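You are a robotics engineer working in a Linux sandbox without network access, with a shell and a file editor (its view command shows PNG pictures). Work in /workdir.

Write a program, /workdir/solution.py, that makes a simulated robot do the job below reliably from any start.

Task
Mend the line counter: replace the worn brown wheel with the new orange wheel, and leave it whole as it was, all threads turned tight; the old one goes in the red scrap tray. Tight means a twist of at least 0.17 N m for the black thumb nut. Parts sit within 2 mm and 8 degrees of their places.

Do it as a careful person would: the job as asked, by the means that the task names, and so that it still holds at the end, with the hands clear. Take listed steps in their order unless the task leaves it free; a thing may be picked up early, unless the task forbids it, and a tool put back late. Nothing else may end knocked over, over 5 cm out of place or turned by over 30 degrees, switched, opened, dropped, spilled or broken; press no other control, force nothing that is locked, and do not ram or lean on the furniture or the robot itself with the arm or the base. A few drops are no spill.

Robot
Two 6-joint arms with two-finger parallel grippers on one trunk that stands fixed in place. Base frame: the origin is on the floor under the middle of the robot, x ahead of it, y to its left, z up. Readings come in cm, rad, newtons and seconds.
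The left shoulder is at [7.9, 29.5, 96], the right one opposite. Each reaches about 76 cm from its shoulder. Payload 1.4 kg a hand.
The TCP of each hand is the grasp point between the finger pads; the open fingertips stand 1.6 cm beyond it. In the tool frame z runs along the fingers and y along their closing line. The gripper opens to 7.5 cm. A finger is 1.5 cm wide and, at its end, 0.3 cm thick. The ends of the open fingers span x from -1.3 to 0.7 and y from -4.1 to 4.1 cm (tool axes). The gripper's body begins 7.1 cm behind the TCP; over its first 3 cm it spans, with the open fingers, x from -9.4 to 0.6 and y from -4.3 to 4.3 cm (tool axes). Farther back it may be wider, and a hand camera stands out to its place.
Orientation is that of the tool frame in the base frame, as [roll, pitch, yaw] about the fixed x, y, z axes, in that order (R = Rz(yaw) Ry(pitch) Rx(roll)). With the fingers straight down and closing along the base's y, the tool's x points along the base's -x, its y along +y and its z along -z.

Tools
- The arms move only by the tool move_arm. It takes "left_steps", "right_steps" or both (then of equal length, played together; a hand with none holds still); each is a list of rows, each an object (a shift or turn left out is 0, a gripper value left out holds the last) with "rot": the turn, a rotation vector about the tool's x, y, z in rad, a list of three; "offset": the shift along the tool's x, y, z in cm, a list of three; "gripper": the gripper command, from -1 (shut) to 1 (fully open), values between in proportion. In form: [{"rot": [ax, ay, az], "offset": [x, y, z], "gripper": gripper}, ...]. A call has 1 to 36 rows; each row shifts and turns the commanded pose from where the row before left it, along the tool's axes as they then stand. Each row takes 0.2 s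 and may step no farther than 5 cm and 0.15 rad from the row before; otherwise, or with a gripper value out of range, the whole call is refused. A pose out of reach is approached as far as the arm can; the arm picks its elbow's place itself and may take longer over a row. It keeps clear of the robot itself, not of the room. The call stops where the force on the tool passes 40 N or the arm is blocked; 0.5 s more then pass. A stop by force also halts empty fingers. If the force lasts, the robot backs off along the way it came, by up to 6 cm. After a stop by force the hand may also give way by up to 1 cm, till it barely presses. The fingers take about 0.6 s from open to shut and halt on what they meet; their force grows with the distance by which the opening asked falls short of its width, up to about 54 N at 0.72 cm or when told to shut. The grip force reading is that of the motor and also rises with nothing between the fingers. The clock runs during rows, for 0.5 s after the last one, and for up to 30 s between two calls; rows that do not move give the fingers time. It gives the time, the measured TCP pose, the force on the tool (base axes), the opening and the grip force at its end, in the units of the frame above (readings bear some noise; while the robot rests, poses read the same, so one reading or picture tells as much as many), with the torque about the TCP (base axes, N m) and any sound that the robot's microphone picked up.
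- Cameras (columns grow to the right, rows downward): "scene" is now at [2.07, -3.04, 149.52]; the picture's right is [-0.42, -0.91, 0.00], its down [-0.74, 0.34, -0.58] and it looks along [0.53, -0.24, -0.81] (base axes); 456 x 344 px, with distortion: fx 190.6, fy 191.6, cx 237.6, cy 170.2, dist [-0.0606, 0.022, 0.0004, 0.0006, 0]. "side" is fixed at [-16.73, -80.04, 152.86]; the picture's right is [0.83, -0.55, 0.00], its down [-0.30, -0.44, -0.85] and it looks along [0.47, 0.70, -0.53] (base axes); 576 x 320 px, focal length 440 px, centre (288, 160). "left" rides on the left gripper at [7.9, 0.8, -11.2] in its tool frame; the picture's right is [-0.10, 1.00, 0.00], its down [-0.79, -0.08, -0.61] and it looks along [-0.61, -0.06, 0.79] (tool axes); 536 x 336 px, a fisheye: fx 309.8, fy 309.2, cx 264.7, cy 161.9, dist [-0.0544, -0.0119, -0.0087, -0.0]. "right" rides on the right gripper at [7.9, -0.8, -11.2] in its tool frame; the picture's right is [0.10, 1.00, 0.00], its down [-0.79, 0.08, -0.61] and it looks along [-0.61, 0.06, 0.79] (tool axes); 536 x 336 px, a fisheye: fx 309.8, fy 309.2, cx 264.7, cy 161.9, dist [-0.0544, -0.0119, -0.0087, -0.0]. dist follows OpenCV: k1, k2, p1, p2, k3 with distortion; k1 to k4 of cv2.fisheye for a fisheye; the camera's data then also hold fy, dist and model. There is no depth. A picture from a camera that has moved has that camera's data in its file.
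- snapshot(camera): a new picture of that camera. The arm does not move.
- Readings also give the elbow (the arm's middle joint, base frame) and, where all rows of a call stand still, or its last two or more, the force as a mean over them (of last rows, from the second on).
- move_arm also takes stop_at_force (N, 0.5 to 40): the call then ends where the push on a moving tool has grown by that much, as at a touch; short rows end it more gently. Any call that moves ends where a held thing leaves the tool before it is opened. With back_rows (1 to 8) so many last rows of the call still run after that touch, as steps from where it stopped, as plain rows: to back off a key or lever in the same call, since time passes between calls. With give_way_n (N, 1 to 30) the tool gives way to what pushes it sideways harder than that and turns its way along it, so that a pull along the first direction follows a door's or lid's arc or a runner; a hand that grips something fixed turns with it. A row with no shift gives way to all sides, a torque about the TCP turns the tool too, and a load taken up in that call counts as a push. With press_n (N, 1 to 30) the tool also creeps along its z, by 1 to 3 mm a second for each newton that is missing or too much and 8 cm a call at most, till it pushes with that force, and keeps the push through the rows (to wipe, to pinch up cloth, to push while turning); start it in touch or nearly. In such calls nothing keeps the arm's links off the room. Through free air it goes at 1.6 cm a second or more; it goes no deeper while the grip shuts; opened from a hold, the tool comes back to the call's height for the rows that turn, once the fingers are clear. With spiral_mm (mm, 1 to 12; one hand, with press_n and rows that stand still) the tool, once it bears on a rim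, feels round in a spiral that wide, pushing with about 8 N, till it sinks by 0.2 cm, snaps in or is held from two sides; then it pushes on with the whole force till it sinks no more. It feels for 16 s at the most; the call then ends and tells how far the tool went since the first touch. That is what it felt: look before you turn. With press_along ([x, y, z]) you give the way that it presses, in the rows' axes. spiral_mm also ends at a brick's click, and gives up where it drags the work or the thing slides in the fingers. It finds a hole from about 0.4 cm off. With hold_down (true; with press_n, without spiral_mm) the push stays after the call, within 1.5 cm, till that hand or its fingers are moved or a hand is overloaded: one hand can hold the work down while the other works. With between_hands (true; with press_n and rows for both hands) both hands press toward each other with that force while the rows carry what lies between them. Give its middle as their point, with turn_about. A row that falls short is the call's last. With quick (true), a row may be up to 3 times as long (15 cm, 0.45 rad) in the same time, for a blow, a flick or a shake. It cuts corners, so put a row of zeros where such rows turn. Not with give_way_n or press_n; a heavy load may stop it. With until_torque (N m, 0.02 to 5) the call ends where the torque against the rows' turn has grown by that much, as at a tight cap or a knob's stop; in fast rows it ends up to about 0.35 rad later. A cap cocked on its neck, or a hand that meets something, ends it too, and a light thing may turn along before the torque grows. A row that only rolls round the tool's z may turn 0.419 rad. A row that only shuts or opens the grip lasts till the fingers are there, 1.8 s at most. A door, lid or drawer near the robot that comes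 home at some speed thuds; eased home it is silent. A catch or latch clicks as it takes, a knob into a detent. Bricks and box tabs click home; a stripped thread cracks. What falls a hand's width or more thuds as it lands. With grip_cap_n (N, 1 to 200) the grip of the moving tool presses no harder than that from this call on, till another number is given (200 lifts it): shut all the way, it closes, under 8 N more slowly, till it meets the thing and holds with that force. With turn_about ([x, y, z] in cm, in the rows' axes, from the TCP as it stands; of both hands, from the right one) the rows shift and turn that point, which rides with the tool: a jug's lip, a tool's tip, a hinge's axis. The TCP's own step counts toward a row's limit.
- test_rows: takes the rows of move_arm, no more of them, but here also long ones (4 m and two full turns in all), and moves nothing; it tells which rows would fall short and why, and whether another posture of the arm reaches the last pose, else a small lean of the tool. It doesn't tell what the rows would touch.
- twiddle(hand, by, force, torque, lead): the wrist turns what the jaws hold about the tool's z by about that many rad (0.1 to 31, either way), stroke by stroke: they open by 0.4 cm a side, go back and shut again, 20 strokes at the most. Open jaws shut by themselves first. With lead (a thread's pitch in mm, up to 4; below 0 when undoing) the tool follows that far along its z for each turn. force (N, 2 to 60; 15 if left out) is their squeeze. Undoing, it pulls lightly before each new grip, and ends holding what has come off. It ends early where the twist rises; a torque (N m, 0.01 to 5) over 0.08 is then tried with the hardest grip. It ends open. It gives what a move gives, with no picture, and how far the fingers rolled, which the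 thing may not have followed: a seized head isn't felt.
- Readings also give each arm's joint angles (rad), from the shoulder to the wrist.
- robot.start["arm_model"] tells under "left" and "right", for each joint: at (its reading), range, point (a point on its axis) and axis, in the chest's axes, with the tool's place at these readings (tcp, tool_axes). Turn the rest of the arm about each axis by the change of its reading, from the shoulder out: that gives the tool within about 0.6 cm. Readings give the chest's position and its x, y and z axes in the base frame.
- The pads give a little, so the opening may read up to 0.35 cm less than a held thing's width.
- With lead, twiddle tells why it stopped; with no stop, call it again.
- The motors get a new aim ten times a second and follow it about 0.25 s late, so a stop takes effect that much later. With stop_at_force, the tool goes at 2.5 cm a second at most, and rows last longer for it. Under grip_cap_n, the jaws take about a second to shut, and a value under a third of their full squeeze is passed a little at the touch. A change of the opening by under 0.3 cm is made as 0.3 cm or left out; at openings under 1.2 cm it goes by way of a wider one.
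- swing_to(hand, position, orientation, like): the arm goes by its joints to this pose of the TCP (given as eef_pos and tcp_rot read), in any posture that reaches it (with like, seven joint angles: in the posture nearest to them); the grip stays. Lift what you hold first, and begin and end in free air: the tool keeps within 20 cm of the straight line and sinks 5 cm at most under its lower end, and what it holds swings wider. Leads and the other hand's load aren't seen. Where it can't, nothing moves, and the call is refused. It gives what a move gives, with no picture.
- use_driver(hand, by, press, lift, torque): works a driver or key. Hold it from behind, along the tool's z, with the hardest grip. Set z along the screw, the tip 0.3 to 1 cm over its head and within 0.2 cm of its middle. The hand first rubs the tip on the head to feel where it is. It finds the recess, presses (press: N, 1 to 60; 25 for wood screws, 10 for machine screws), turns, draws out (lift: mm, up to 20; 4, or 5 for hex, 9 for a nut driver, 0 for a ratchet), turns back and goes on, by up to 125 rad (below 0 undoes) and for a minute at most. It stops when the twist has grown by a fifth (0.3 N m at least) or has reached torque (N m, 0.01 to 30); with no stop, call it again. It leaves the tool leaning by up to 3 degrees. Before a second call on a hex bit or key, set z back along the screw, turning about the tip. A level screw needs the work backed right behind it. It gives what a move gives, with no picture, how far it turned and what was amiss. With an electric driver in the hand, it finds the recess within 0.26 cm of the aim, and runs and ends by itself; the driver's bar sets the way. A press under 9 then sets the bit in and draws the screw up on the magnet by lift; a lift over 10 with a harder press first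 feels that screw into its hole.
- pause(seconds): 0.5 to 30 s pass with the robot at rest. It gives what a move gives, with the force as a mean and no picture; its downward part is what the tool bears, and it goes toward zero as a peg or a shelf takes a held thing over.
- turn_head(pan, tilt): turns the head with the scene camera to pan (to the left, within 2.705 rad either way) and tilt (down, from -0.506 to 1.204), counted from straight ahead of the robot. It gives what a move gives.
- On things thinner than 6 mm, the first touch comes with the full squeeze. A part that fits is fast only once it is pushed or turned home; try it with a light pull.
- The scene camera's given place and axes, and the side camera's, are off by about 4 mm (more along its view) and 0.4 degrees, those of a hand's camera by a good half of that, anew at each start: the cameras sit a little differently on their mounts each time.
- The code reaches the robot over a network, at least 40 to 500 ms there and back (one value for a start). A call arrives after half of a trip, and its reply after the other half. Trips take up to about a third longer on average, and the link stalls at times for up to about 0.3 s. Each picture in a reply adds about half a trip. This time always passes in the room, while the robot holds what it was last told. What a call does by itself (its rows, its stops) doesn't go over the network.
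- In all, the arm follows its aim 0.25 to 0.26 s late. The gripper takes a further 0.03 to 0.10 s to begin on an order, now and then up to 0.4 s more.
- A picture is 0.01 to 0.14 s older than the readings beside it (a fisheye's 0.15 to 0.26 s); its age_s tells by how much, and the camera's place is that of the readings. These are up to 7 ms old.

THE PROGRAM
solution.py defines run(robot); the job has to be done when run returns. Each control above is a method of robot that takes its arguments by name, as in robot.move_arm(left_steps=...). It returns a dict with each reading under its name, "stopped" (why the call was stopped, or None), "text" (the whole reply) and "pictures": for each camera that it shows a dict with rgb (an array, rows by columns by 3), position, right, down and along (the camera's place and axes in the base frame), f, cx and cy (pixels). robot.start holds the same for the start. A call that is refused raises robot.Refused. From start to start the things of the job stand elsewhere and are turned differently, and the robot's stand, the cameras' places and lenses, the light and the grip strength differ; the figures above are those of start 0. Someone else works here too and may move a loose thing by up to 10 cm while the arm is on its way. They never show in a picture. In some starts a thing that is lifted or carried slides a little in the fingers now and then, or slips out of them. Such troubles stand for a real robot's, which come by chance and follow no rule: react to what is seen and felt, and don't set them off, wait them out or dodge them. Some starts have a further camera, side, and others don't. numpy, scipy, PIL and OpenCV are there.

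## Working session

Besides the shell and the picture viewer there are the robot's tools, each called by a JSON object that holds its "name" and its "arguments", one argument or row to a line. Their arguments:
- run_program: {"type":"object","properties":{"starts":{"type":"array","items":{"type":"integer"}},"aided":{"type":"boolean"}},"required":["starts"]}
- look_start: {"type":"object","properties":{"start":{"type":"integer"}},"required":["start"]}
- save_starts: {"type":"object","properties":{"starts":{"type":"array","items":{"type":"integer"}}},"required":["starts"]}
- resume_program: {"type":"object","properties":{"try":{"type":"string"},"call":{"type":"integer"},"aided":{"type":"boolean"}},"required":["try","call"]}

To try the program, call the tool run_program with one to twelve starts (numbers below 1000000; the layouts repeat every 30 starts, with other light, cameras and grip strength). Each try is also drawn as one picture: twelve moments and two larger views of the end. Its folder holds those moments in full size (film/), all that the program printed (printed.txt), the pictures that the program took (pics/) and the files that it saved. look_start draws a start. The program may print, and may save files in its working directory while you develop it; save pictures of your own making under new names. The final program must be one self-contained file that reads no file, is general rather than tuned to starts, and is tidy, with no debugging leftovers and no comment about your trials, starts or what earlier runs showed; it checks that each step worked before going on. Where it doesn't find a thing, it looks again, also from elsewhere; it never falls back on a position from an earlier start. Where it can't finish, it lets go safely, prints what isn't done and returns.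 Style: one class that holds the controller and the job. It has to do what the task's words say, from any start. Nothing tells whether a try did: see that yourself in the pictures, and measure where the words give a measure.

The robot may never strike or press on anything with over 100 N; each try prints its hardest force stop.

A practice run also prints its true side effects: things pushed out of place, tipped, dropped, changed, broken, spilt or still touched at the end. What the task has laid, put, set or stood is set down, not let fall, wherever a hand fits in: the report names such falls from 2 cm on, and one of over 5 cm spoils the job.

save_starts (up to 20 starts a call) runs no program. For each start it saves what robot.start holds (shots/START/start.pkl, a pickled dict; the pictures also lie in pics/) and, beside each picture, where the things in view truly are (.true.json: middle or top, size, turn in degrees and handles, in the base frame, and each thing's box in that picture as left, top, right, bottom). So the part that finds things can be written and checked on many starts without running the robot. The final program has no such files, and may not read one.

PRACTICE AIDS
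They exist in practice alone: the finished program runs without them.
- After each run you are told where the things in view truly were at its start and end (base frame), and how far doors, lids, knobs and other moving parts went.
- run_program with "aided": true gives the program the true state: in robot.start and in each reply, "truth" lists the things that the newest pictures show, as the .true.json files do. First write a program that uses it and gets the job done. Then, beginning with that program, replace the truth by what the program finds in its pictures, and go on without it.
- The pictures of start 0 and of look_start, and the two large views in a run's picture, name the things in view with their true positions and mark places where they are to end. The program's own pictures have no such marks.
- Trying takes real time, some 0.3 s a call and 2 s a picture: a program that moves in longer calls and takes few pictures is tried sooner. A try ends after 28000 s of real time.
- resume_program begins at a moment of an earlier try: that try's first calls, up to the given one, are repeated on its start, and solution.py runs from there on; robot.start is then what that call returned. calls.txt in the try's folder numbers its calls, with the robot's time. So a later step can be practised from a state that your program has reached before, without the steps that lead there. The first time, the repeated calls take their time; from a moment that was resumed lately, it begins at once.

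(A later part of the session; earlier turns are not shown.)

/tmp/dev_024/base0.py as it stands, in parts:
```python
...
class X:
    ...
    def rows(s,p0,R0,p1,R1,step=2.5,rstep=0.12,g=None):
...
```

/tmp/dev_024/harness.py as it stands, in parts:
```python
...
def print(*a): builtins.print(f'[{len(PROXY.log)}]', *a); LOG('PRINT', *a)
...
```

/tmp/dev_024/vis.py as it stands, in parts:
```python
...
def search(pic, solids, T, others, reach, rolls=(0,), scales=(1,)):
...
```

```bash
cd /workdir && cat dev/harness.py
```

```text
# ======================= development harness (never part of the final program)
import pickle, base64, time as _time, builtins, traceback
np.set_printoptions(precision=2, suppress=True, linewidth=200)
class Proxy:
    def __init__(s, robot):
        s.r = robot; s.start = robot.start; s.Refused = robot.Refused; s.log = []; s.truth = robot.start.get('truth', []); s.t = robot.start.get('time')
    def __getattr__(s, name):
        def f(**k):
            r = getattr(s.r, name)(**k)
            s.log.append((name, k, {a: b for a, b in r.items() if a != 'text'}))
            s.truth = r.get('truth', s.truth); s.t = r.get('time', s.t)
            if r.get('stopped'): LOG('  STOPPED', r['stopped'][:110])
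            for a, b in r.items():
                if 'out of reach' in a or 'sound' in a or 'heard' in a or 'microphone' in a: LOG('  KEY', a, b)
            return r
        return f
LOGF = open('dbg.txt', 'w'); PROXY = None; STATES = {}
def LOG(*a): builtins.print(f'{len(PROXY.log)} {PROXY.t:.0f}', ' '.join(' '.join(map(str, a)).replace('array', '').split()).replace('[ ', '[').replace(' ]', ']'), file=LOGF, flush=True)
def print(*a): builtins.print(f'[{len(PROXY.log)}]', *a); LOG('PRINT', *a)
TRUE = {'left nut': 'nut', 'right nut': 'nut', 'bridge': 'bridge', 'gear': 'gear', 'spacer': 'spacer', 'old wheel': 'brown', 'new wheel': 'orange', 'tray': 'red scrap'}
class Dev(Mender):
    W = None
    def truth(s, name, near=None):
        """true underside middle in the true counter frame, yaw, tilt"""
        ts = [t for t in PROXY.truth if TRUE[name] in t['name'] and 'centre' in t]
        if s.W is None or not ts: return None
        out = [(apply(inv(s.W), t['centre']) - (0, 0, PARTS[name].height / 2), t['yaw'], t['tilt']) for t in ts]
        near = s.where[name][:3, 3] if near is None and name in s.where else near
        return min(out, key=lambda o: norm(o[0] - near) if near is not None else 0)
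    def state(s):
        return pickle.dumps({k: v for k, v in vars(s).items() if k not in ('robot', 'shapes', 'edges', 'troubles')})
    def mark(s, tag):
        STATES[len(PROXY.log)] = s.state(); LOG('MARK', tag)
    def survey(s):
        b = [t for t in PROXY.truth if 'bridge' in t['name']]
        if b: s.W = level((*b[0]['centre'][:2], 74), np.radians(b[0]['yaw'] + 90))
        Mender.survey(s)
        LOG('counter', s.counter[:3, 3], np.degrees(yaw_of(s.counter)).round(1), {k: s.where[k][:2, 3] for k in ('tray', 'new wheel') if k in s.where})
    def step(s, name, goal):
        s.todo = STEPS.index((name, goal)) if (name, goal) in STEPS else s.todo
        s.mark(f'===== {s.todo} {name} -> {goal}'); return Mender.step(s, name, goal)
    def plan(s, name, goal):
        t = _time.time(); p = Mender.plan(s, name, goal)
        LOG('plan', p and (p.arm.side, 'tilt %.0f' % np.degrees(np.arccos(-p.grasp[2, 2])), np.degrees([p.yaw, p.end_yaw, *getattr(p, 'span', [])]).round(), 'cost %.1f' % p.cost), 'to', s.target(name, goal)[:3, 3], '%.1fs' % (_time.time() - t)); return p
    def look(s):
        a = s.true(); pic = Mender.look(s); b = s.true(); f = pic.counter
        STATES[len(PROXY.log)] = s.state()
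        LOG('  look good %.2f share %.2f n %d' % (f.good, f.share, f.count), 'tip', apply(b, FINGERTIP), 'moved', (apply(b, FINGERTIP) - apply(a, FINGERTIP)) * 10); return pic
    def sight(s, pic, name, guess, spread, reach=0):
        f = Mender.sight(s, pic, name, guess, spread, reach)
        if f.count > 15 or not reach: LOG('   sight', name, 'good %.2f share %.2f n %d' % (f.good, f.share, f.count), f.pose[:3, 3], 'moved', (f.pose - guess)[:3, 3] * 10, 'rot', np.degrees(turn_of(f.pose)).round(1), 'true', s.truth(name, f.pose[:3, 3]))
        return f
    def settle(s, pose):
        n = len(PROXY.log); Mender.settle(s, pose)
        LOG('  settle', len(PROXY.log) - n, 'miss', s.miss(s.to_read(s.arm, pose)) * 10, 'bias', s.arm.bias * 10)
    def glide(s, *poses, **k):
        try: Mender.glide(s, *poses, **k)
        finally:
            if k.get('step', 2) < 0.5:
                LOG('  glide miss', s.miss(s.to_read(s.arm, poses[-1])) * 10, 'F', s.felt('contact_force'), *(('load', (s.true() @ inv(s.load.grasp))[:3, 3], 'true', s.truth(s.load.name)) if s.load else ()))
    def stroke(s, point, grasp, first, last, **k):
        Mender.stroke(s, point, grasp, first, last, **k)
        LOG('  stroke', (s.true() @ inv(grasp))[:3, 3] - point, 'M', s.felt('moment'), 'grip', s.felt('finger_gap'), s.felt('gripper_force'), 'true', s.truth('left nut', point))
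    def arrived(s, pose):
        a = Mender.arrived(s, pose); LOG('  arrived', a, (apply(s.true(), FINGERTIP) - apply(pose, FINGERTIP)) * 10); return a
    def calibrate(s):
        Mender.calibrate(s); LOG('mount', twist_of(s.arm.mount @ inv(MOUNTS[s.arm.side])) * (10, 10, 10, 57, 57, 57))
BLOB = None
def run(robot):
    global PROXY
    PROXY = Proxy(robot)
    try:
        if BLOB is None:
            m = Dev(PROXY); m.mend(); m.mark('END')
            if GAUGE: gauge(m)
        else:
            m = Dev.__new__(Dev); vars(m).update(pickle.loads(base64.b64decode(BLOB))); m.robot = PROXY; m.troubles = RuntimeError, InterruptedError, robot.Refused
            m.shapes = {'stand': stand(), **{name: shape(name) for name in PARTS}}; m.edges = {n: edge_points(v) for n, v in m.shapes.items()}
            resume(m)
    except Exception:
        LOG(traceback.format_exc()); builtins.print(traceback.format_exc()[-150:])
    finally:
        pickle.dump((robot.start, PROXY.log, STATES), open('log.pkl', 'wb'))
def resume(m):
    for name, goal in STEPS[m.todo:]: m.step(name, goal)
    m.retire()

GAUGE = False
def gauge(m):
    for name in 'left nut', 'right nut':
        plan = m.approach(name, 'seat'); a = max(plan.span[0], -0.5); point = m.where[name][:3, 3]
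        m.glide(level(point + (0, 0, 3), a) @ plan.grasp); m.settle(level(point + (0, 0, 1.1), a) @ plan.grasp); m.descend(level(point, a) @ plan.grasp)
        m.grip_nut(name, plan, a, 200); y0 = m.truth(name)[1]; out = []
        for yaws in a + np.linspace(0, 0.95, 4), a + np.arange(0.95, -0.1, -0.06):
            for p, q in zip(yaws, yaws[1:]):
                Mender.stroke(m, point, m.load.grasp, p, q); out.append('%d:%.2f' % ((m.truth(name)[1] - y0 + 180) % 360 - 180, m.felt('moment')[2]))
        LOG('GAUGE', name, *out[3:]); m.release(point[2])
```

```bash
cd /workdir && grep -n "MARK\|PRINT" runs/024_start45/dbg.txt | head -30; awk '/===== 6 new wheel/,/===== 7/' runs/024_start45/dbg.txt | grep -v "sight\|look good" | cut -c1-200 | head -90
```

```text
2:4 8 MARK ===== 0 left nut -> table
62:99 189 MARK ===== 1 right nut -> table
117:186 353 MARK ===== 2 bridge -> table
135:205 383 MARK ===== 3 gear -> table
153:224 413 MARK ===== 4 spacer -> table
169:244 446 MARK ===== 5 old wheel -> tray
189:263 477 MARK ===== 6 new wheel -> seat
323:363 650 PRINT Trying again: the new wheel does not go on.
366:401 717 MARK ===== 7 spacer -> seat
393:430 769 MARK ===== 8 gear -> seat
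421:457 815 MARK ===== 9 bridge -> seat
451:486 870 MARK ===== 10 left nut -> seat
534:599 1086 MARK ===== 11 right nut -> seat
625:719 1300 PRINT Done: the new wheel is in, both nuts are tight and the old wheel lies in the tray.
626:720 1305 MARK END
263 477 MARK ===== 6 new wheel -> seat
263 477 plan ('right', 'tilt 30', ([20., 0.]), 'cost 1.1') to [0. 0. 1.8] 3.2s
271 497 settle 5 miss [-0.15 -0.12 0.27] bias [0.73 1.67 3.82]
272 499 glide miss [0.14 -0.89 -2.75] F [-0.4, -1.8, 2.1]
273 501 glide miss [0.98 -0.04 0.76] F [0.6, 0.3, 1.2]
274 502 glide miss [2.17 0.54 1.09] F [-4.0, -2.4, 2.9]
274 502 arrived True [-2.16 -0.54 -1.12]
282 518 settle 3 miss [0.41 -0.54 -0.55] bias [3.49 0.66 4.8]
284 521 settle 1 miss [-0.74 -0.89 -0.17] bias [2.97 0.04 4.68]
285 523 glide miss [2.42 0.11 0.02] F [0.3, -0.3, 1.4] load [-0.25 -0.01 6.69] true (([-0.3, -0.1, 6.7]), -67.0, 1)
286 524 glide miss [3.28 1.25 2.25] F [-3.4, -1.0, 0.3] load [-0.34 -0.13 6.16] true (([-0.4, -0.2, 6.2]), -67.0, 1)
287 527 glide miss [-2.15 -2.01 -5.04] F [-1.7, -0.8, 2.6] load [0.21 0.21 6.09] true (([0.2, 0.1, 6.2]), -67.0, 0)
290 531 settle 2 miss [0.02 0.06 0.31] bias [2.98 0.08 4.9]
292 534 settle 1 miss [0.54 0.18 0.28] bias [3.36 0.2 5.1]
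293 536 glide miss [0.29 0.07 -1.97] F [0.1, 0.7, 1.1] load [-0.25 -0.21 6.89] true (([-0.3, -0.3, 7.]), -67.0, 0)
294 538 glide miss [1.4 -0.1 1.05] F [-0.4, 0.8, 0.9] load [-0.36 -0.2 6.28] true (([-0.4, -0.3, 6.4]), -67.0, 1)
295 540 glide miss [0.26 -0.4 -5.24] F [-0.5, 0.4, 5.1] load [-0.25 -0.16 6.11] true (([-0.3, -0.3, 6.2]), -67.0, 1)
300 550 settle 4 miss [-0.08 0.93 0.02] bias [3.59 0.65 4.15]
303 556 settle 2 miss [-0.06 0.41 1.34] bias [2.51 0.72 4.61]
304 557 glide miss [2.38 0.98 1.12] F [-0.6, -0.3, 0.5] load [-0.33 -0.23 6.58] true (([-0.4, -0.4, 6.7]), -67.0, 1)
305 559 glide miss [3.1 1.56 2.13] F [-1.9, -1.5, 1.4] load [-0.41 -0.29 6.17] true (([-0.5, -0.4, 6.3]), -67.0, 1)
306 561 glide miss [-2.34 -1.05 -3.14] F [-1.7, -0.7, 2.4] load [0.14 -0.02 5.9] true (([0. , -0.1, 6.]), -67.0, 0)
307 563 glide miss [-3.72 -1.41 -9.43] F [-1.8, -1.0, 6.3] load [0.14 0.05 5.83] true (([0., 0., 6.]), -67.0, 0)
310 568 settle 2 miss [0.83 0.24 0.05] bias [3.09 0.88 4.65]
312 571 settle 1 miss [0.28 0.49 0.31] bias [3.29 1.22 4.87]
313 573 glide miss [0.53 -0.1 -1.54] F [0.9, -0.3, 1.1] load [-0.19 -0.12 6.84] true (([-0.3, -0.2, 6.9]), -67.0, 1)
314 574 glide miss [0.44 0.43 0.13] F [0.8, -0.7, 1.1] load [-0.19 -0.17 6.38] true (([-0.3, -0.2, 6.4]), -67.0, 1)
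315 576 glide miss [1.41 0.75 -5.22] F [-3.2, -1.6, 4.4] load [-0.28 -0.2 6.11] true (([-0.3, -0.2, 6.2]), -67.0, 1)
318 580 settle 2 miss [0.17 -0.66 -0.73] bias [3.41 0.76 4.36]
320 584 settle 1 miss [-0.73 -0.38 -0.17] bias [2.9 0.49 4.24]
321 586 glide miss [1.59 0.25 0.41] F [0.0, 0.4, 1.3] load [-0.08 -0.1 6.65] true (([-0.2, -0.1, 6.7]), -66.0, 1)
322 587 glide miss [2.41 0.77 1.42] F [-1.0, -1.1, 0.8] load [-0.17 -0.15 6.24] true (([-0.3, -0.1, 6.3]), -66.0, 1)
323 589 glide miss [2.55 0.79 -5.34] F [-2.4, -0.7, 3.8] load [-0.18 -0.15 6.11] true (([-0.3, -0.1, 6.2]), -66.0, 1)
326 594 settle 2 miss [-0.47 -0.25 -0.82] bias [2.57 0.32 3.67]
327 594 settle 0 miss [-0.12 -0.13 -0.26] bias [2.57 0.32 3.67]
328 596 glide miss [0.74 0.19 -1.51] F [0.2, 0.0, 1.8] load [-0.23 -0.06 6.84] true (([-0.3, -0.2, 6.9]), -66.0, 1)
329 597 glide miss [1.54 0.75 2.2] F [0.6, 1.2, 1.0] load [-0.31 -0.12 6.17] true (([-0.4, -0.2, 6.3]), -66.0, 1)
330 599 glide miss [1.54 0.57 -5.16] F [-3.3, -1.9, 3.5] load [-0.31 -0.09 6.1] true (([-0.4, -0.2, 6.2]), -66.0, 1)
333 604 settle 2 miss [-0.01 0.29 0.19] bias [2.56 0.52 3.8]
334 604 settle 0 miss [0.26 0. 0.56] bias [2.56 0.52 3.8]
335 606 glide miss [-0.04 1.48 -1.28] F [0.7, 0.8, 1.4] load [0.03 -0.03 6.82] true (([-0.1, 0.1, 6.9]), -66.0, 1)
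336 608 glide miss [1.47 0.95 1.53] F [0.0, 0.6, 0.5] load [-0.13 0.02 6.23] true (([-0.3, 0. , 6.3]), -66.0, 1)
337 610 glide miss [-1.13 -0.19 -3.22] F [-0.7, -0.8, 3.4] load [0.14 0.14 5.91] true (([0. , 0.1, 6.]), -66.0, 0)
338 612 glide miss [-2.61 -0.73 -9.91] F [0.1, 0.0, 8.0] load [0.15 0.06 5.88] true (([0. , 0.1, 6.]), -66.0, 0)
341 616 settle 2 miss [0.06 -0.04 -1.49] bias [2.6 0.49 2.75]
343 619 settle 1 miss [0.02 0.01 0.98] bias [2.62 0.5 3.44]
344 621 glide miss [1.7 0.26 0.83] F [-0.2, -0.2, 2.3] load [-0.17 -0.2 6.61] true (([-0.3, -0.3, 6.7]), -66.0, 1)
345 623 glide miss [1.7 1.17 2.44] F [-2.1, -1.6, 0.3] load [-0.17 -0.3 6.15] true (([-0.3, -0.3, 6.2]), -66.0, 1)
346 625 glide miss [1.81 0.77 -5.23] F [-2.8, -1.0, 4.2] load [-0.18 -0.25 6.11] true (([-0.3, -0.3, 6.2]), -66.0, 1)
349 629 settle 2 miss [-0.45 -0.11 -0.29] bias [2.31 0.42 3.23]
350 629 settle 0 miss [-0.07 -0.27 0.24] bias [2.31 0.42 3.23]
351 631 glide miss [0.68 1.29 0.28] F [-0.3, 0.1, 0.0] load [0.26 -0.15 6.66] true (([0.2, -0.1, 6.8]), -66.0, 1)
352 633 glide miss [2.25 1.6 2.92] F [-1.9, -0.9, -0.3] load [0.09 -0.18 6.1] true (([0. , -0.2, 6.2]), -66.0, 1)
353 635 glide miss [1.86 0.58 -3.26] F [-0.7, 0.0, 3.4] load [0.13 -0.07 5.91] true (([0.1, -0.1, 6.]), -66.0, 1)
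354 637 glide miss [0.59 -0.35 -9.84] F [-3.0, -0.3, 7.4] load [0.13 0.1 5.86] true (([0.1, 0. , 6.]), -66.0, 1)
357 641 settle 2 miss [-0.41 -0.21 0.31] bias [2.02 0.28 3.45]
359 645 settle 1 miss [0.38 0.6 1.31] bias [2.28 0.7 4.36]
360 646 glide miss [2.99 1.19 1.28] F [0.7, 1.7, 0.6] load [-0.56 -0.13 6.57] true (([-0.6, -0.2, 6.6]), -66.0, 1)
361 648 glide miss [4.24 1.9 2.4] F [-2.9, -1.7, 1.0] load [-0.68 -0.2 6.15] true (([-0.7, -0.2, 6.2]), -66.0, 1)
362 650 glide miss [3.45 1.8 -5.08] F [-4.4, -2.0, 5.9] load [-0.6 -0.19 6.09] true (([-0.7, -0.2, 6.2]), -66.0, 1)
363 650 PRINT Trying again: the new wheel does not go on.
370 662 glide miss [0.91 1.09 -6.55] F [-2.0, -1.6, 3.7] load [-2.89 19.1 0.14] true (([-2.9, 18.8, 0.1]), -66.0, 1)
375 669 plan ('right', 'tilt 25', ([20., 0.]), 'cost 0.9') to [0. 0. 1.8] 1.7s
380 681 settle 3 miss [-0.83 -0.35 0.77] bias [0.35 0.64 4.12]
381 683 glide miss [1.6 1.01 0.28] F [0.2, -0.9, 1.5]
382 684 glide miss [-0.51 -0.26 -0.77] F [-1.0, 0.2, 1.2]
383 686 glide miss [0.3 0.45 0.94] F [-1.4, -1.0, 3.2]
383 686 arrived True [-0.32 -0.44 -0.96]
391 702 settle 3 miss [0.06 -0.77 -0.6] bias [2.54 -0.05 4.56]
392 702 settle 0 miss [-0.07 -0.06 -0.31] bias [2.54 -0.05 4.56]
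393 704 glide miss [1.33 0.15 -1.44] F [-0.7, 0.5, 1.2] load [-0.14 -0.02 6.84] true (([-0.1, -0.1, 6.9]), -85.0, 1)
394 705 glide miss [0.82 0.19 -0.37] F [0.7, 0.4, 1.3] load [-0.09 -0.02 6.43] true (([-0.1, -0.1, 6.5]), -85.0, 1)
395 708 glide miss [-0.65 -0.49 -0.02] F [0.5, 0.5, 0.7] load [0.06 0.05 5.59] true (([0. , 0. , 5.6]), -85.0, 1)
396 710 glide miss [-0.61 -0.23 -0.92] F [-0.1, -0.9, 1.9] load [0.06 0.02 3.68] true (([0. , 0. , 3.7]), -85.0, 1)
397 712 glide miss [-0.48 -0.18 -1.11] F [-1.6, -0.1, 2.2] load [0.05 0.02 1.78] true (([0. , 0. , 1.8]), -85.0, 1)
401 717 MARK ===== 7 spacer -> seat
```

```bash
cd /workdir && cat /tmp/ins.sh; cat /tmp/ld.py; ls runs | tail -40 | tr '\n' ' '
```

```text
#!/bin/bash
# landings per insertion
for r in "$@"; do echo "== $r"; awk '/MARK/{if($0~/seat/){on=1;printf "\n%s %s:",$6,$7}else on=0} on&&/glide miss/&&/load/{n++; l=$0; sub(/.*load /,"",l); sub(/true \(\(/,"",l); sub(/\), .*/,"",l); if(n%3==0)printf " | %s",l} on&&/settle/{n=0} /PRINT/{printf " !!%s",$0}' runs/$r/dbg.txt | cut -c1-420; echo; done
import sys,pickle,json,glob,time; sys.path.insert(0,'/workdir/dev')
exec(open('/workdir/dev/lib.py').read()+open('/workdir/dev/job.py').read())
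np.set_printoptions(precision=2,suppress=True,linewidth=200)
def load(run): return pickle.load(open(f'/workdir/runs/{run}/log.pkl','rb'))
def restore(run,call,L=None):
    start,log,states=L or load(run)
    m=Mender.__new__(Mender); vars(m).update(pickle.loads(states[call]))
    m.shapes={'stand':stand(),**{n:shape(n) for n in PARTS}}; m.edges={n:edge_points(v) for n,v in m.shapes.items()}
    m.robot=SimpleNamespace(snapshot=lambda camera:log[call-1][2]); return m
021_start28 021_start3 021_start6 021_start9 022_start13 022_start18 022_start19 022_start21 022_start23 022_start24 022_start25 022_start26 022_start29 022_start36 022_start44 022_start67 023_start13 023_start23 023_start31 023_start40 023_start43 023_start44 023_start48 023_start49 023_start55 023_start59 023_start66 023_start74 024_start32 024_start33 024_start34 024_start35 024_start37 024_start38 024_start39 024_start41 024_start42 024_start43 024_start45 024_start46 
```

```bash
cd /workdir && cat > /tmp/pk.py <<'EOF'
import sys,re,glob,collections
import numpy as np
pin={'new':6.2,'spacer':6.2,'gear':6.2,'bridge':7.5,'left':7.5,'right':7.5}
seat={'left':(0,5.8),'right':(0,-5.8)}
cnt=collections.defaultdict(list); rows=[]
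for d in sorted(sum((glob.glob(f'/workdir/runs/{r}_start*') for r in sys.argv[1:]),[])):
    name=None; pecks=[]; cur=None
    def flush():
        if name and pecks: cnt[name].append(len(pecks)); rows.extend((d[-12:],name,i,p,i==len(pecks)-1) for i,p in enumerate(pecks))
    for l in open(d+'/dbg.txt'):
        if 'MARK' in l:
            flush(); m=re.search(r'===== \d+ (\w+).*-> seat',l); name=m and m.group(1); pecks=[]; cur=None
        elif name and 'settle' in l: cur=[]
        elif name and 'glide miss' in l and ' load ' in l and cur is not None:
            m=re.search(r'load \[(.*?)\] true (?:\(\(\[(.*?)\]|None)',l)
            est=np.array(m.group(1).split(),float); tr=np.array(m.group(2).replace(',',' ').split(),float) if m.group(2) else est*np.nan
            off=np.r_[seat.get(name,(0,0)),pin[name]]
            cur.append((est-off,tr-off))
            if len(cur)==3: pecks.append(cur)
    flush()
for k,v in cnt.items(): print(k,sorted(collections.Counter(v).items()))
import pickle; pickle.dump(rows,open('/tmp/pk.pkl','wb'))
np.set_printoptions(precision=2,suppress=True)
for k in cnt:
    e=np.array([p[0][0][:2] for d,n,i,p,last in rows if n==k and i==0]); e2=np.array([p[1][0] for d,n,i,p,last in rows if n==k and i==0]); t=np.array([(p[0][1]-p[0][0]) for d,n,i,p,last in rows if n==k and i==0])
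    print(k,'stage1',e.mean(0),e.std(0),'stage2',e2.mean(0),e2.std(0),'true-est',np.nanmean(t,0),np.nanstd(t,0))
for d,n,i,p,last in rows:
    if not last: print(d,n,i,' | '.join(f'{a} t{b}' for a,b in p[1:4]))
EOF
python3 /tmp/pk.py 022 023 024 | cut -c1-190
```

```text
new [(1, 15), (2, 10), (3, 4), (4, 2), (5, 1), (11, 1)]
spacer [(1, 29), (2, 1), (3, 1), (4, 1), (6, 1)]
gear [(1, 27), (2, 3), (3, 2), (6, 1)]
bridge [(1, 31), (2, 1), (3, 1)]
left [(1, 24), (2, 7), (3, 1), (10, 1)]
right [(1, 26), (2, 4), (3, 1), (6, 1)]
new stage1 [-0.13  0.05] [0.11 0.07] stage2 [-0.15  0.04  0.11] [0.11 0.08 0.13] true-est [-0.02 -0.05  0.01] [0.05 0.06 0.05]
spacer stage1 [-0.07  0.01] [0.1  0.06] stage2 [-0.08  0.    0.16] [0.11 0.06 0.14] true-est [ 0.01 -0.04  0.02] [0.08 0.06 0.06]
gear stage1 [-0.11 -0.  ] [0.09 0.08] stage2 [-0.13  0.01  0.15] [0.09 0.07 0.13] true-est [ 0.11 -0.05 -0.05] [0.07 0.06 0.1 ]
bridge stage1 [-0.12  0.01] [0.09 0.07] stage2 [-0.11  0.    0.11] [0.09 0.08 0.13] true-est [ 0.03 -0.03  0.05] [0.05 0.07 0.04]
left stage1 [-0.05  0.  ] [0.12 0.07] stage2 [-0.1   0.04  0.14] [0.17 0.09 0.17] true-est [-0.   -0.04  0.02] [0.08 0.08 0.07]
right stage1 [-0.09 -0.01] [0.08 0.07] stage2 [-0.08 -0.02  0.13] [0.09 0.06 0.14] true-est [ 0.05 -0.02 -0.01] [0.09 0.07 0.06]
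/022_start18 left 0 [-0.13  0.01  0.13] t[-0.1  0.   0.1] | [ 0.12  0.01 -0.1 ] t[ 0.2  0.  -0.1]
/022_start19 new 0 [-0.11  0.05 -0.02] t[-0.2  0.   0. ] | [ 0.17 -0.07 -0.11] t[ 0.1 -0.1 -0.1]
/022_start19 bridge 0 [-0.01  0.01  0.35] t[0.  0.  0.4] | [ 0.06  0.   -0.4 ] t[ 0.   0.  -0.3] | [ 0.04  0.05 -1.16] t[ 0.  0. -1.]
/022_start19 bridge 1 [-0.04 -0.   -0.73] t[ 0.   0.  -0.6] | [-0.02  0.04 -0.63] t[ 0.   0.  -0.5] | [ 0.04  0.02 -1.99] t[ 0.   0.  -1.9]
/022_start19 left 0 [-0.1   0.07 -0.3 ] t[ 0.   0.  -0.3] | [ 0.33 -0.16 -0.09] t[ 0.3 -0.2  0. ]
/022_start21 gear 0 [-0.24  0.08 -0.03] t[ 0.   0.1 -0.1] | [-0.07 -0.02 -0.07] t[ 0.1  0.  -0.2]
/022_start21 gear 1 [-0.1   0.13  0.13] t[ 0.2  0.1 -0.1] | [-0.16  0.02 -0.01] t[ 0.1  0.  -0.2]
/022_start21 gear 2 [0.02 0.1  0.2 ] t[0.2 0.1 0. ] | [-0.13 -0.01  0.  ] t[ 0.1  0.  -0.1]
/022_start21 gear 3 [-0.    0.09  0.23] t[0.3 0.1 0. ] | [ 0.68 -0.35  0.25] t[ 0.9 -0.4  0. ]
/022_start21 gear 4 [-0.01  0.18  0.05] t[0.1 0.2 0. ] | [0.13 0.07 0.  ] t[0.2 0.1 0. ]
/022_start23 spacer 0 [-0.29 -0.1  -0.04] t[-0.3 -0.2  0. ] | [-0.34 -0.09 -0.1 ] t[-0.3 -0.2  0. ]
/022_start23 spacer 1 [0.18 0.04 0.06] t[0.2 0.  0.1] | [ 0.08  0.04 -0.27] t[ 0.1  0.  -0.2] | [ 0.08  0.07 -0.32] t[ 0.1  0.  -0.2]
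/022_start23 spacer 2 [0.22 0.04 0.13] t[ 0.2 -0.1  0.2] | [ 0.22  0.04 -0.13] t[ 0.2  0.  -0.1] | [ 0.06  0.1  -0.3 ] t[ 0.1  0.  -0.2]
/022_start24 new 0 [-0.2   0.19 -0.02] t[-0.2  0.1  0. ] | [ 0.02  0.01 -0.29] t[ 0.1  0.  -0.2] | [ 0.   -0.08 -0.33] t[ 0.1  0.  -0.2]
/022_start24 right 0 [-0.22 -0.11 -0.08] t[-0.2 -0.1 -0.1] | [ 0.15 -0.01 -0.07] t[ 0.1  0.1 -0.1]
/022_start25 new 0 [-0.19  0.04 -0.03] t[-0.2  0.   0. ] | [ 0.06 -0.06 -0.2 ] t[ 0.1 -0.1 -0.2] | [ 0.06 -0.02 -0.27] t[ 0.  -0.1 -0.2]
/022_start25 new 1 [-0.24  0.09  0.15] t[-0.2  0.1  0.1] | [ 0.01 -0.07 -0.2 ] t[ 0.  -0.1 -0.2] | [ 0.01 -0.04 -0.24] t[ 0.   0.  -0.2]
/022_start25 left 0 [-0.09 -0.04  0.13] t[-0.1 -0.2  0.1] | [ 0.04 -0.11 -0.05] t[ 0.  -0.2  0. ]
/022_start25 right 0 [-0.01 -0.05  0.1 ] t[0.  0.  0.1] | [ 0.16 -0.27  0.  ] t[ 0.2 -0.2  0. ]
/022_start26 left 0 [0.07 0.05 0.16] t[0.1 0.2 0.1] | [0.1  0.05 0.  ] t[0.1 0.2 0. ]
/022_start26 right 0 [-0.02 -0.06  0.18] t[0.1 0.1 0.1] | [ 0.   -0.03 -0.03] t[ 0.1  0.1 -0.1]
/022_start29 new 0 [-0.07 -0.09  0.14] t[-0.1 -0.1  0.2] | [ 0.11  0.07 -0.23] t[ 0.1  0.1 -0.2] | [ 0.09  0.1  -0.28] t[ 0.1  0.  -0.2]
/022_start29 new 1 [-0.31 -0.13  0.16] t[-0.3 -0.2  0.2] | [-0.26 -0.12 -0.09] t[-0.2 -0.2  0. ]
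/022_start36 spacer 0 [-0.07  0.02  0.14] t[-0.07 -0.07  0.2 ] | [ 0.06  0.01 -0.18] t[ 0.07 -0.07 -0.1 ] | [ 0.04  0.03 -0.23] t[ 0.07 -0.07 -0.2 ]
/022_start36 spacer 1 [-0.17  0.02  0.1 ] t[-0.14  0.14  0.2 ] | [-0.03  0.08 -0.25] t[-0.07  0.07 -0.2 ] | [-0.03 -0.05 -0.29] t[ 0.   0.  -0.2]
/022_start36 spacer 2 [ 0.   -0.09  0.36] t[ 0.   -0.14  0.4 ] | [-0.02 -0.08 -0.2 ] t[ 0.   -0.14 -0.1 ] | [-0.02  0.09 -0.3 ] t[ 0.   0.  -0.2]
/022_start36 spacer 3 [-0.02  0.06  0.27] t[0.  0.  0.3] | [-0.03  0.06 -0.28] t[ 0.   0.  -0.2] | [-0.04 -0.05 -0.34] t[ 0.   0.  -0.2]
/022_start36 spacer 4 [ 0.08 -0.    0.08] t[ 0.07 -0.07  0.1 ] | [ 0.08  0.06 -0.2 ] t[ 0.07 -0.07 -0.1 ] | [ 0.02 -0.   -0.27] t[ 0.07 -0.07 -0.2 ]
/022_start44 spacer 0 [-0.26  0.1  -0.03] t[-0.2  0.1  0. ] | [ 0.32 -0.17 -0.06] t[ 0.3 -0.2  0. ]
/022_start44 spacer 1 [-0.46  0.37  0.11] t[-0.5  0.2  0.2] | [-0.24  0.24 -0.07] t[-0.3  0.1  0. ]
/022_start44 left 0 [-0.91  0.49  0.43] t[-0.8  0.3  0.4] | [-1.48  0.76 -0.12] t[-1.3  0.6 -0.1]
/022_start44 left 1 [-0.05  0.69  0.05] t[0.  0.4 0. ] | [ 4.57 -1.58 -0.52] t[ 4.4 -1.6 -0.6] | [-12.77 -14.89  -7.56] t[-12.7 -14.9  -7.5]
/022_start44 left 2 [-1.15  0.48  0.25] t[-1.   0.3  0.3] | [-2.17  0.97  0.  ] t[-2.   0.7  0. ]
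/022_start44 left 3 [ 3.93 -1.14  0.44] t[ 3.6 -1.4  0.5] | [0.42 0.17 0.96] t[0.3 0.1 1. ]
/022_start44 left 4 [-0.2  -0.81  0.06] t[-0.4 -1.6  0.6] | [ 3.78 -2.37 -1.87] t[ 3.3 -3.1 -1.3] | [-14.11 -16.42  -8.1 ] t[-14.6 -16.3  -7.4]
/022_start44 left 5 [-0.06  0.21 -0.36] t[ 0.   0.  -0.3] | [-0.01  0.12 -0.12] t[ 0.   0.  -0.1]
/022_start44 left 6 [-0.33  0.12  0.28] t[-0.3  0.1  0.2] | [-0.54  0.23  0.02] t[-0.5  0.2  0. ]
/022_start44 left 7 [-0.73  0.45  0.01] t[-0.8  0.3  0. ] | [-0.76  0.44  0.31] t[-0.8  0.3  0.4]
/022_start44 left 8 [-0.57  0.52  0.07] t[-0.6  0.2  0.3] | [-0.66  0.61  0.14] t[-0.7  0.3  0.3]
/022_start67 new 0 [-0.26  0.01  0.2 ] t[-0.2  0.   0.2] | [ 0.26 -0.26  0.02] t[ 0.2 -0.3  0. ]
/022_start67 new 1 [-0.53  0.44  0.03] t[-0.5  0.4  0. ] | [-0.55  0.35 -0.03] t[-0.5  0.3  0. ]
/022_start67 new 2 [-0.21  0.23  0.04] t[-0.2  0.1  0.1] | [-0.19  0.24 -0.06] t[-0.2  0.1  0. ]
/022_start67 new 3 [-0.08  0.05  0.07] t[-0.1 -0.1  0.1] | [ 0.26 -0.24 -0.04] t[ 0.2 -0.3  0. ]
/022_start67 left 0 [-0.23  0.12  0.01] t[-0.2  0.   0. ] | [ 0.11 -0.04 -0.07] t[ 0.1 -0.1 -0.1]
/023_start23 new 0 [0.08 0.11 0.3 ] t[0.1 0.  0.3] | [ 0.01  0.12 -0.29] t[ 0.   0.  -0.2] | [ 0.12 -0.02 -0.37] t[ 0.   0.  -0.2]
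/023_start23 new 1 [-0.19 -0.14  0.04] t[-0.1 -0.3  0.1] | [-0.17 -0.24 -0.09] t[-0.1 -0.3  0. ]
/023_start31 new 0 [-0.27  0.16  0.04] t[-0.3  0.1  0. ] | [ 0.15 -0.18 -0.1 ] t[ 0.1 -0.2 -0.1]
/023_start31 gear 0 [-0.06 -0.04  0.46] t[ 0.3 -0.1  0. ] | [-0.03 -0.01  0.38] t[ 0.3 -0.1  0. ]
/023_start40 new 0 [-0.13  0.    0.01] t[-0.1  0.   0. ] | [ 0.04 -0.11 -0.25] t[ 0.1 -0.1 -0.2] | [ 0.08 -0.01 -0.29] t[ 0.1  0.  -0.2]
/023_start40 new 1 [-0.12  0.09  0.16] t[0.  0.1 0.1] | [ 0.04  0.04 -0.23] t[ 0.1  0.  -0.2] | [ 0.01 -0.06 -0.26] t[ 0.1  0.  -0.2]
/023_start44 new 0 [-0.13  0.13 -0.12] t[-0.2  0.  -0.1] | [ 0.07 -0.13 -0.17] t[ 0.1 -0.1 -0.1] | [ 0.13  0.01 -0.23] t[ 0.1 -0.1 -0.2]
/023_start48 new 0 [-0.2  -0.03  0.11] t[-0.2 -0.1  0.1] | [ 0.13  0.13 -0.14] t[ 0.1  0.1 -0.1] | [ 0.11  0.15 -0.18] t[ 0.1  0.1 -0.1]
/023_start55 new 0 [-0.1  -0.    0.24] t[-0.2  0.   0.2] | [ 0.08 -0.17 -0.12] t[ 0.1 -0.1 -0.2]
/024_start32 new 0 [-0.33  0.17  0.  ] t[-0.3  0.1  0. ] | [-0.3   0.13 -0.05] t[-0.3  0.1  0. ]
/024_start32 new 1 [ 0.08 -0.08  0.02] t[0.1 0.  0.1] | [ 0.11 -0.04 -0.29] t[ 0.1  0.  -0.2] | [ 0.09 -0.08 -0.32] t[ 0.1  0.  -0.2]
/024_start32 new 2 [ 0.13 -0.07  0.11] t[ 0.1 -0.2  0.1] | [ 0.08 -0.11 -0.22] t[ 0.  -0.2 -0.2] | [ 0.17  0.06 -0.27] t[ 0.1 -0.1 -0.2]
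/024_start32 gear 0 [-0.04 -0.03  0.12] t[0.1 0.  0.1] | [ 0.18 -0.13  0.02] t[ 0.3 -0.1  0. ]
/024_start32 left 0 [-0.14 -0.02  0.1 ] t[-0.1 -0.2  0.2] | [ 0.06 -0.11 -0.07] t[ 0.1 -0.2  0. ]
/024_start33 new 0 [-0.31  0.15  0.05] t[-0.4  0.1  0. ] | [-0.31  0.12  0.  ] t[-0.4  0.1  0. ]
/024_start33 left 0 [-0.12  0.02  0.02] t[-0.3 -0.1  0. ] | [-0.1   0.02 -0.02] t[-0.2 -0.1  0. ]
/024_start34 new 0 [-0.18  0.09  0.13] t[-0.2  0.   0.1] | [ 0.04 -0.06 -0.18] t[ 0.  -0.1 -0.2] | [ 0.05 -0.06 -0.2 ] t[ 0.  -0.1 -0.2]
/024_start35 spacer 0 [0.09 0.1  0.22] t[0.2 0.  0.2] | [ 0.13  0.07 -0.09] t[ 0.2  0.  -0.1]
/024_start35 gear 0 [-0.29 -0.1   0.07] t[-0.1 -0.2  0. ] | [-0.07  0.03 -0.16] t[ 0.1  0.  -0.2] | [-0.06  0.01 -0.24] t[ 0.1  0.  -0.2]
/024_start35 gear 1 [ 0.02 -0.07  0.25] t[ 0.2 -0.1  0.2] | [0.26 0.02 0.04] t[0.4 0.  0. ]
/024_start35 bridge 0 [-0.28 -0.06  0.2 ] t[-0.2 -0.1  0.3] | [ 0.32  0.19 -0.05] t[0.3 0.1 0. ]
/024_start35 right 0 [-0.06  0.03  0.31] t[0.  0.  0.3] | [ 0.16  0.08 -0.08] t[ 0.2  0.1 -0.1]
/024_start35 right 1 [-0.63 -0.18  0.03] t[-0.6 -0.3  0. ] | [-0.51 -0.21 -0.09] t[-0.6 -0.2  0. ]
/024_start37 gear 0 [-0.21  0.11 -0.02] t[-0.2  0.   0. ] | [ 0.08 -0.13 -0.13] t[ 0.1 -0.2 -0.1]
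/024_start37 right 0 [-0.21 -0.11  0.06] t[ 0.  -0.1  0. ] | [-0.13  0.09 -0.02] t[ 0.1  0.1 -0.1]
/024_start37 right 1 [ 0.09 -0.12  0.11] t[ 0.2 -0.2  0.1] | [ 0.16 -0.07 -0.02] t[ 0.2 -0.1  0. ]
/024_start37 right 2 [-0.06 -0.1   0.06] t[ 0.  -0.2  0. ] | [-0.   -0.01 -0.13] t[ 0.1 -0.1 -0.1]
/024_start37 right 3 [-0.   -0.1   0.27] t[ 0.1 -0.1  0.2] | [0.09 0.02 0.  ] t[0.2 0.  0. ]
/024_start37 right 4 [ 0.08 -0.13  0.09] t[ 0.1 -0.1  0. ] | [0.35 0.04 0.03] t[0.4 0.1 0. ]
/024_start38 new 0 [-0.15  0.1   0.13] t[-0.2  0.   0.1] | [ 0.02 -0.14 -0.22] t[ 0.1 -0.1 -0.2] | [ 0.1  -0.03 -0.25] t[ 0.1 -0.1 -0.2]
/024_start39 gear 0 [-0.13 -0.02  0.22] t[ 0.  -0.1  0.2] | [ 0.08  0.1  -0.01] t[0.2 0.  0. ]
/024_start39 gear 1 [-0.22 -0.22  0.19] t[-0.1 -0.4  0.2] | [-0.16 -0.27 -0.03] t[ 0.  -0.4  0. ]
/024_start39 left 0 [0.   0.05 0.17] t[0.1 0.  0.2] | [ 0.07  0.15 -0.12] t[ 0.1  0.  -0.1]
/024_start39 left 1 [-0.09 -0.15  0.26] t[ 0.  -0.3  0.2] | [-0.14 -0.21 -0.04] t[ 0.  -0.3  0. ]
/024_start41 new 0 [-0.26  0.06  0.17] t[-0.3  0.   0.2] | [ 0.01 -0.08 -0.16] t[ 0.  -0.2 -0.1] | [ 0.02  0.   -0.25] t[ 0.  -0.1 -0.2]
/024_start41 right 0 [ 0.08 -0.06  0.21] t[-0.1 -0.3  0.2] | [ 0.04  0.01 -0.09] t[-0.1 -0.2  0. ]
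/024_start43 new 0 [-0.21 -0.01  0.2 ] t[-0.2  0.   0.2] | [ 0.08 -0.06 -0.18] t[ 0.  -0.1 -0.2] | [ 0.08 -0.06 -0.23] t[ 0.  -0.1 -0.2]
/024_start43 new 1 [-0.2   0.03  0.2 ] t[-0.2  0.1  0.2] | [ 0.14 -0.12 -0.16] t[ 0.1 -0.1 -0.1] | [ 0.15 -0.09 -0.21] t[ 0.1 -0.1 -0.1]
/024_start43 new 2 [-0.41  0.19  0.22] t[-0.4  0.2  0.3] | [-0.37  0.15 -0.06] t[-0.3  0.2  0. ]
/024_start45 new 0 [-0.34 -0.13 -0.04] t[-0.4 -0.2  0. ] | [ 0.21  0.21 -0.11] t[0.2 0.1 0. ]
/024_start45 new 1 [-0.36 -0.2   0.08] t[-0.4 -0.3  0.2] | [-0.25 -0.16 -0.09] t[-0.3 -0.3  0. ]
/024_start45 new 2 [-0.41 -0.29 -0.03] t[-0.5 -0.4  0.1] | [ 0.14 -0.02 -0.3 ] t[ 0.  -0.1 -0.2] | [ 0.14  0.05 -0.37] t[ 0.   0.  -0.2]
/024_start45 new 3 [-0.19 -0.17  0.18] t[-0.3 -0.2  0.2] | [-0.28 -0.2  -0.09] t[-0.3 -0.2  0. ]
/024_start45 new 4 [-0.17 -0.15  0.04] t[-0.3 -0.1  0.1] | [-0.18 -0.15 -0.09] t[-0.3 -0.1  0. ]
/024_start45 new 5 [-0.31 -0.12 -0.03] t[-0.4 -0.2  0.1] | [-0.31 -0.09 -0.1 ] t[-0.4 -0.2  0. ]
/024_start45 new 6 [-0.13  0.02  0.03] t[-0.3  0.   0.1] | [ 0.14  0.14 -0.29] t[ 0.   0.1 -0.2] | [ 0.15  0.06 -0.32] t[ 0.   0.1 -0.2]
/024_start45 new 7 [-0.17 -0.3  -0.05] t[-0.3 -0.3  0. ] | [-0.18 -0.25 -0.09] t[-0.3 -0.3  0. ]
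/024_start45 new 8 [ 0.09 -0.18 -0.1 ] t[ 0.  -0.2  0. ] | [ 0.13 -0.07 -0.29] t[ 0.1 -0.1 -0.2] | [ 0.13  0.1  -0.34] t[ 0.1  0.  -0.2]
/024_start45 new 9 [-0.68 -0.2  -0.05] t[-0.7 -0.2  0. ] | [-0.6  -0.19 -0.11] t[-0.7 -0.2  0. ] | [-2.89 19.1  -6.06] t[-2.9 18.8 -6.1]
```

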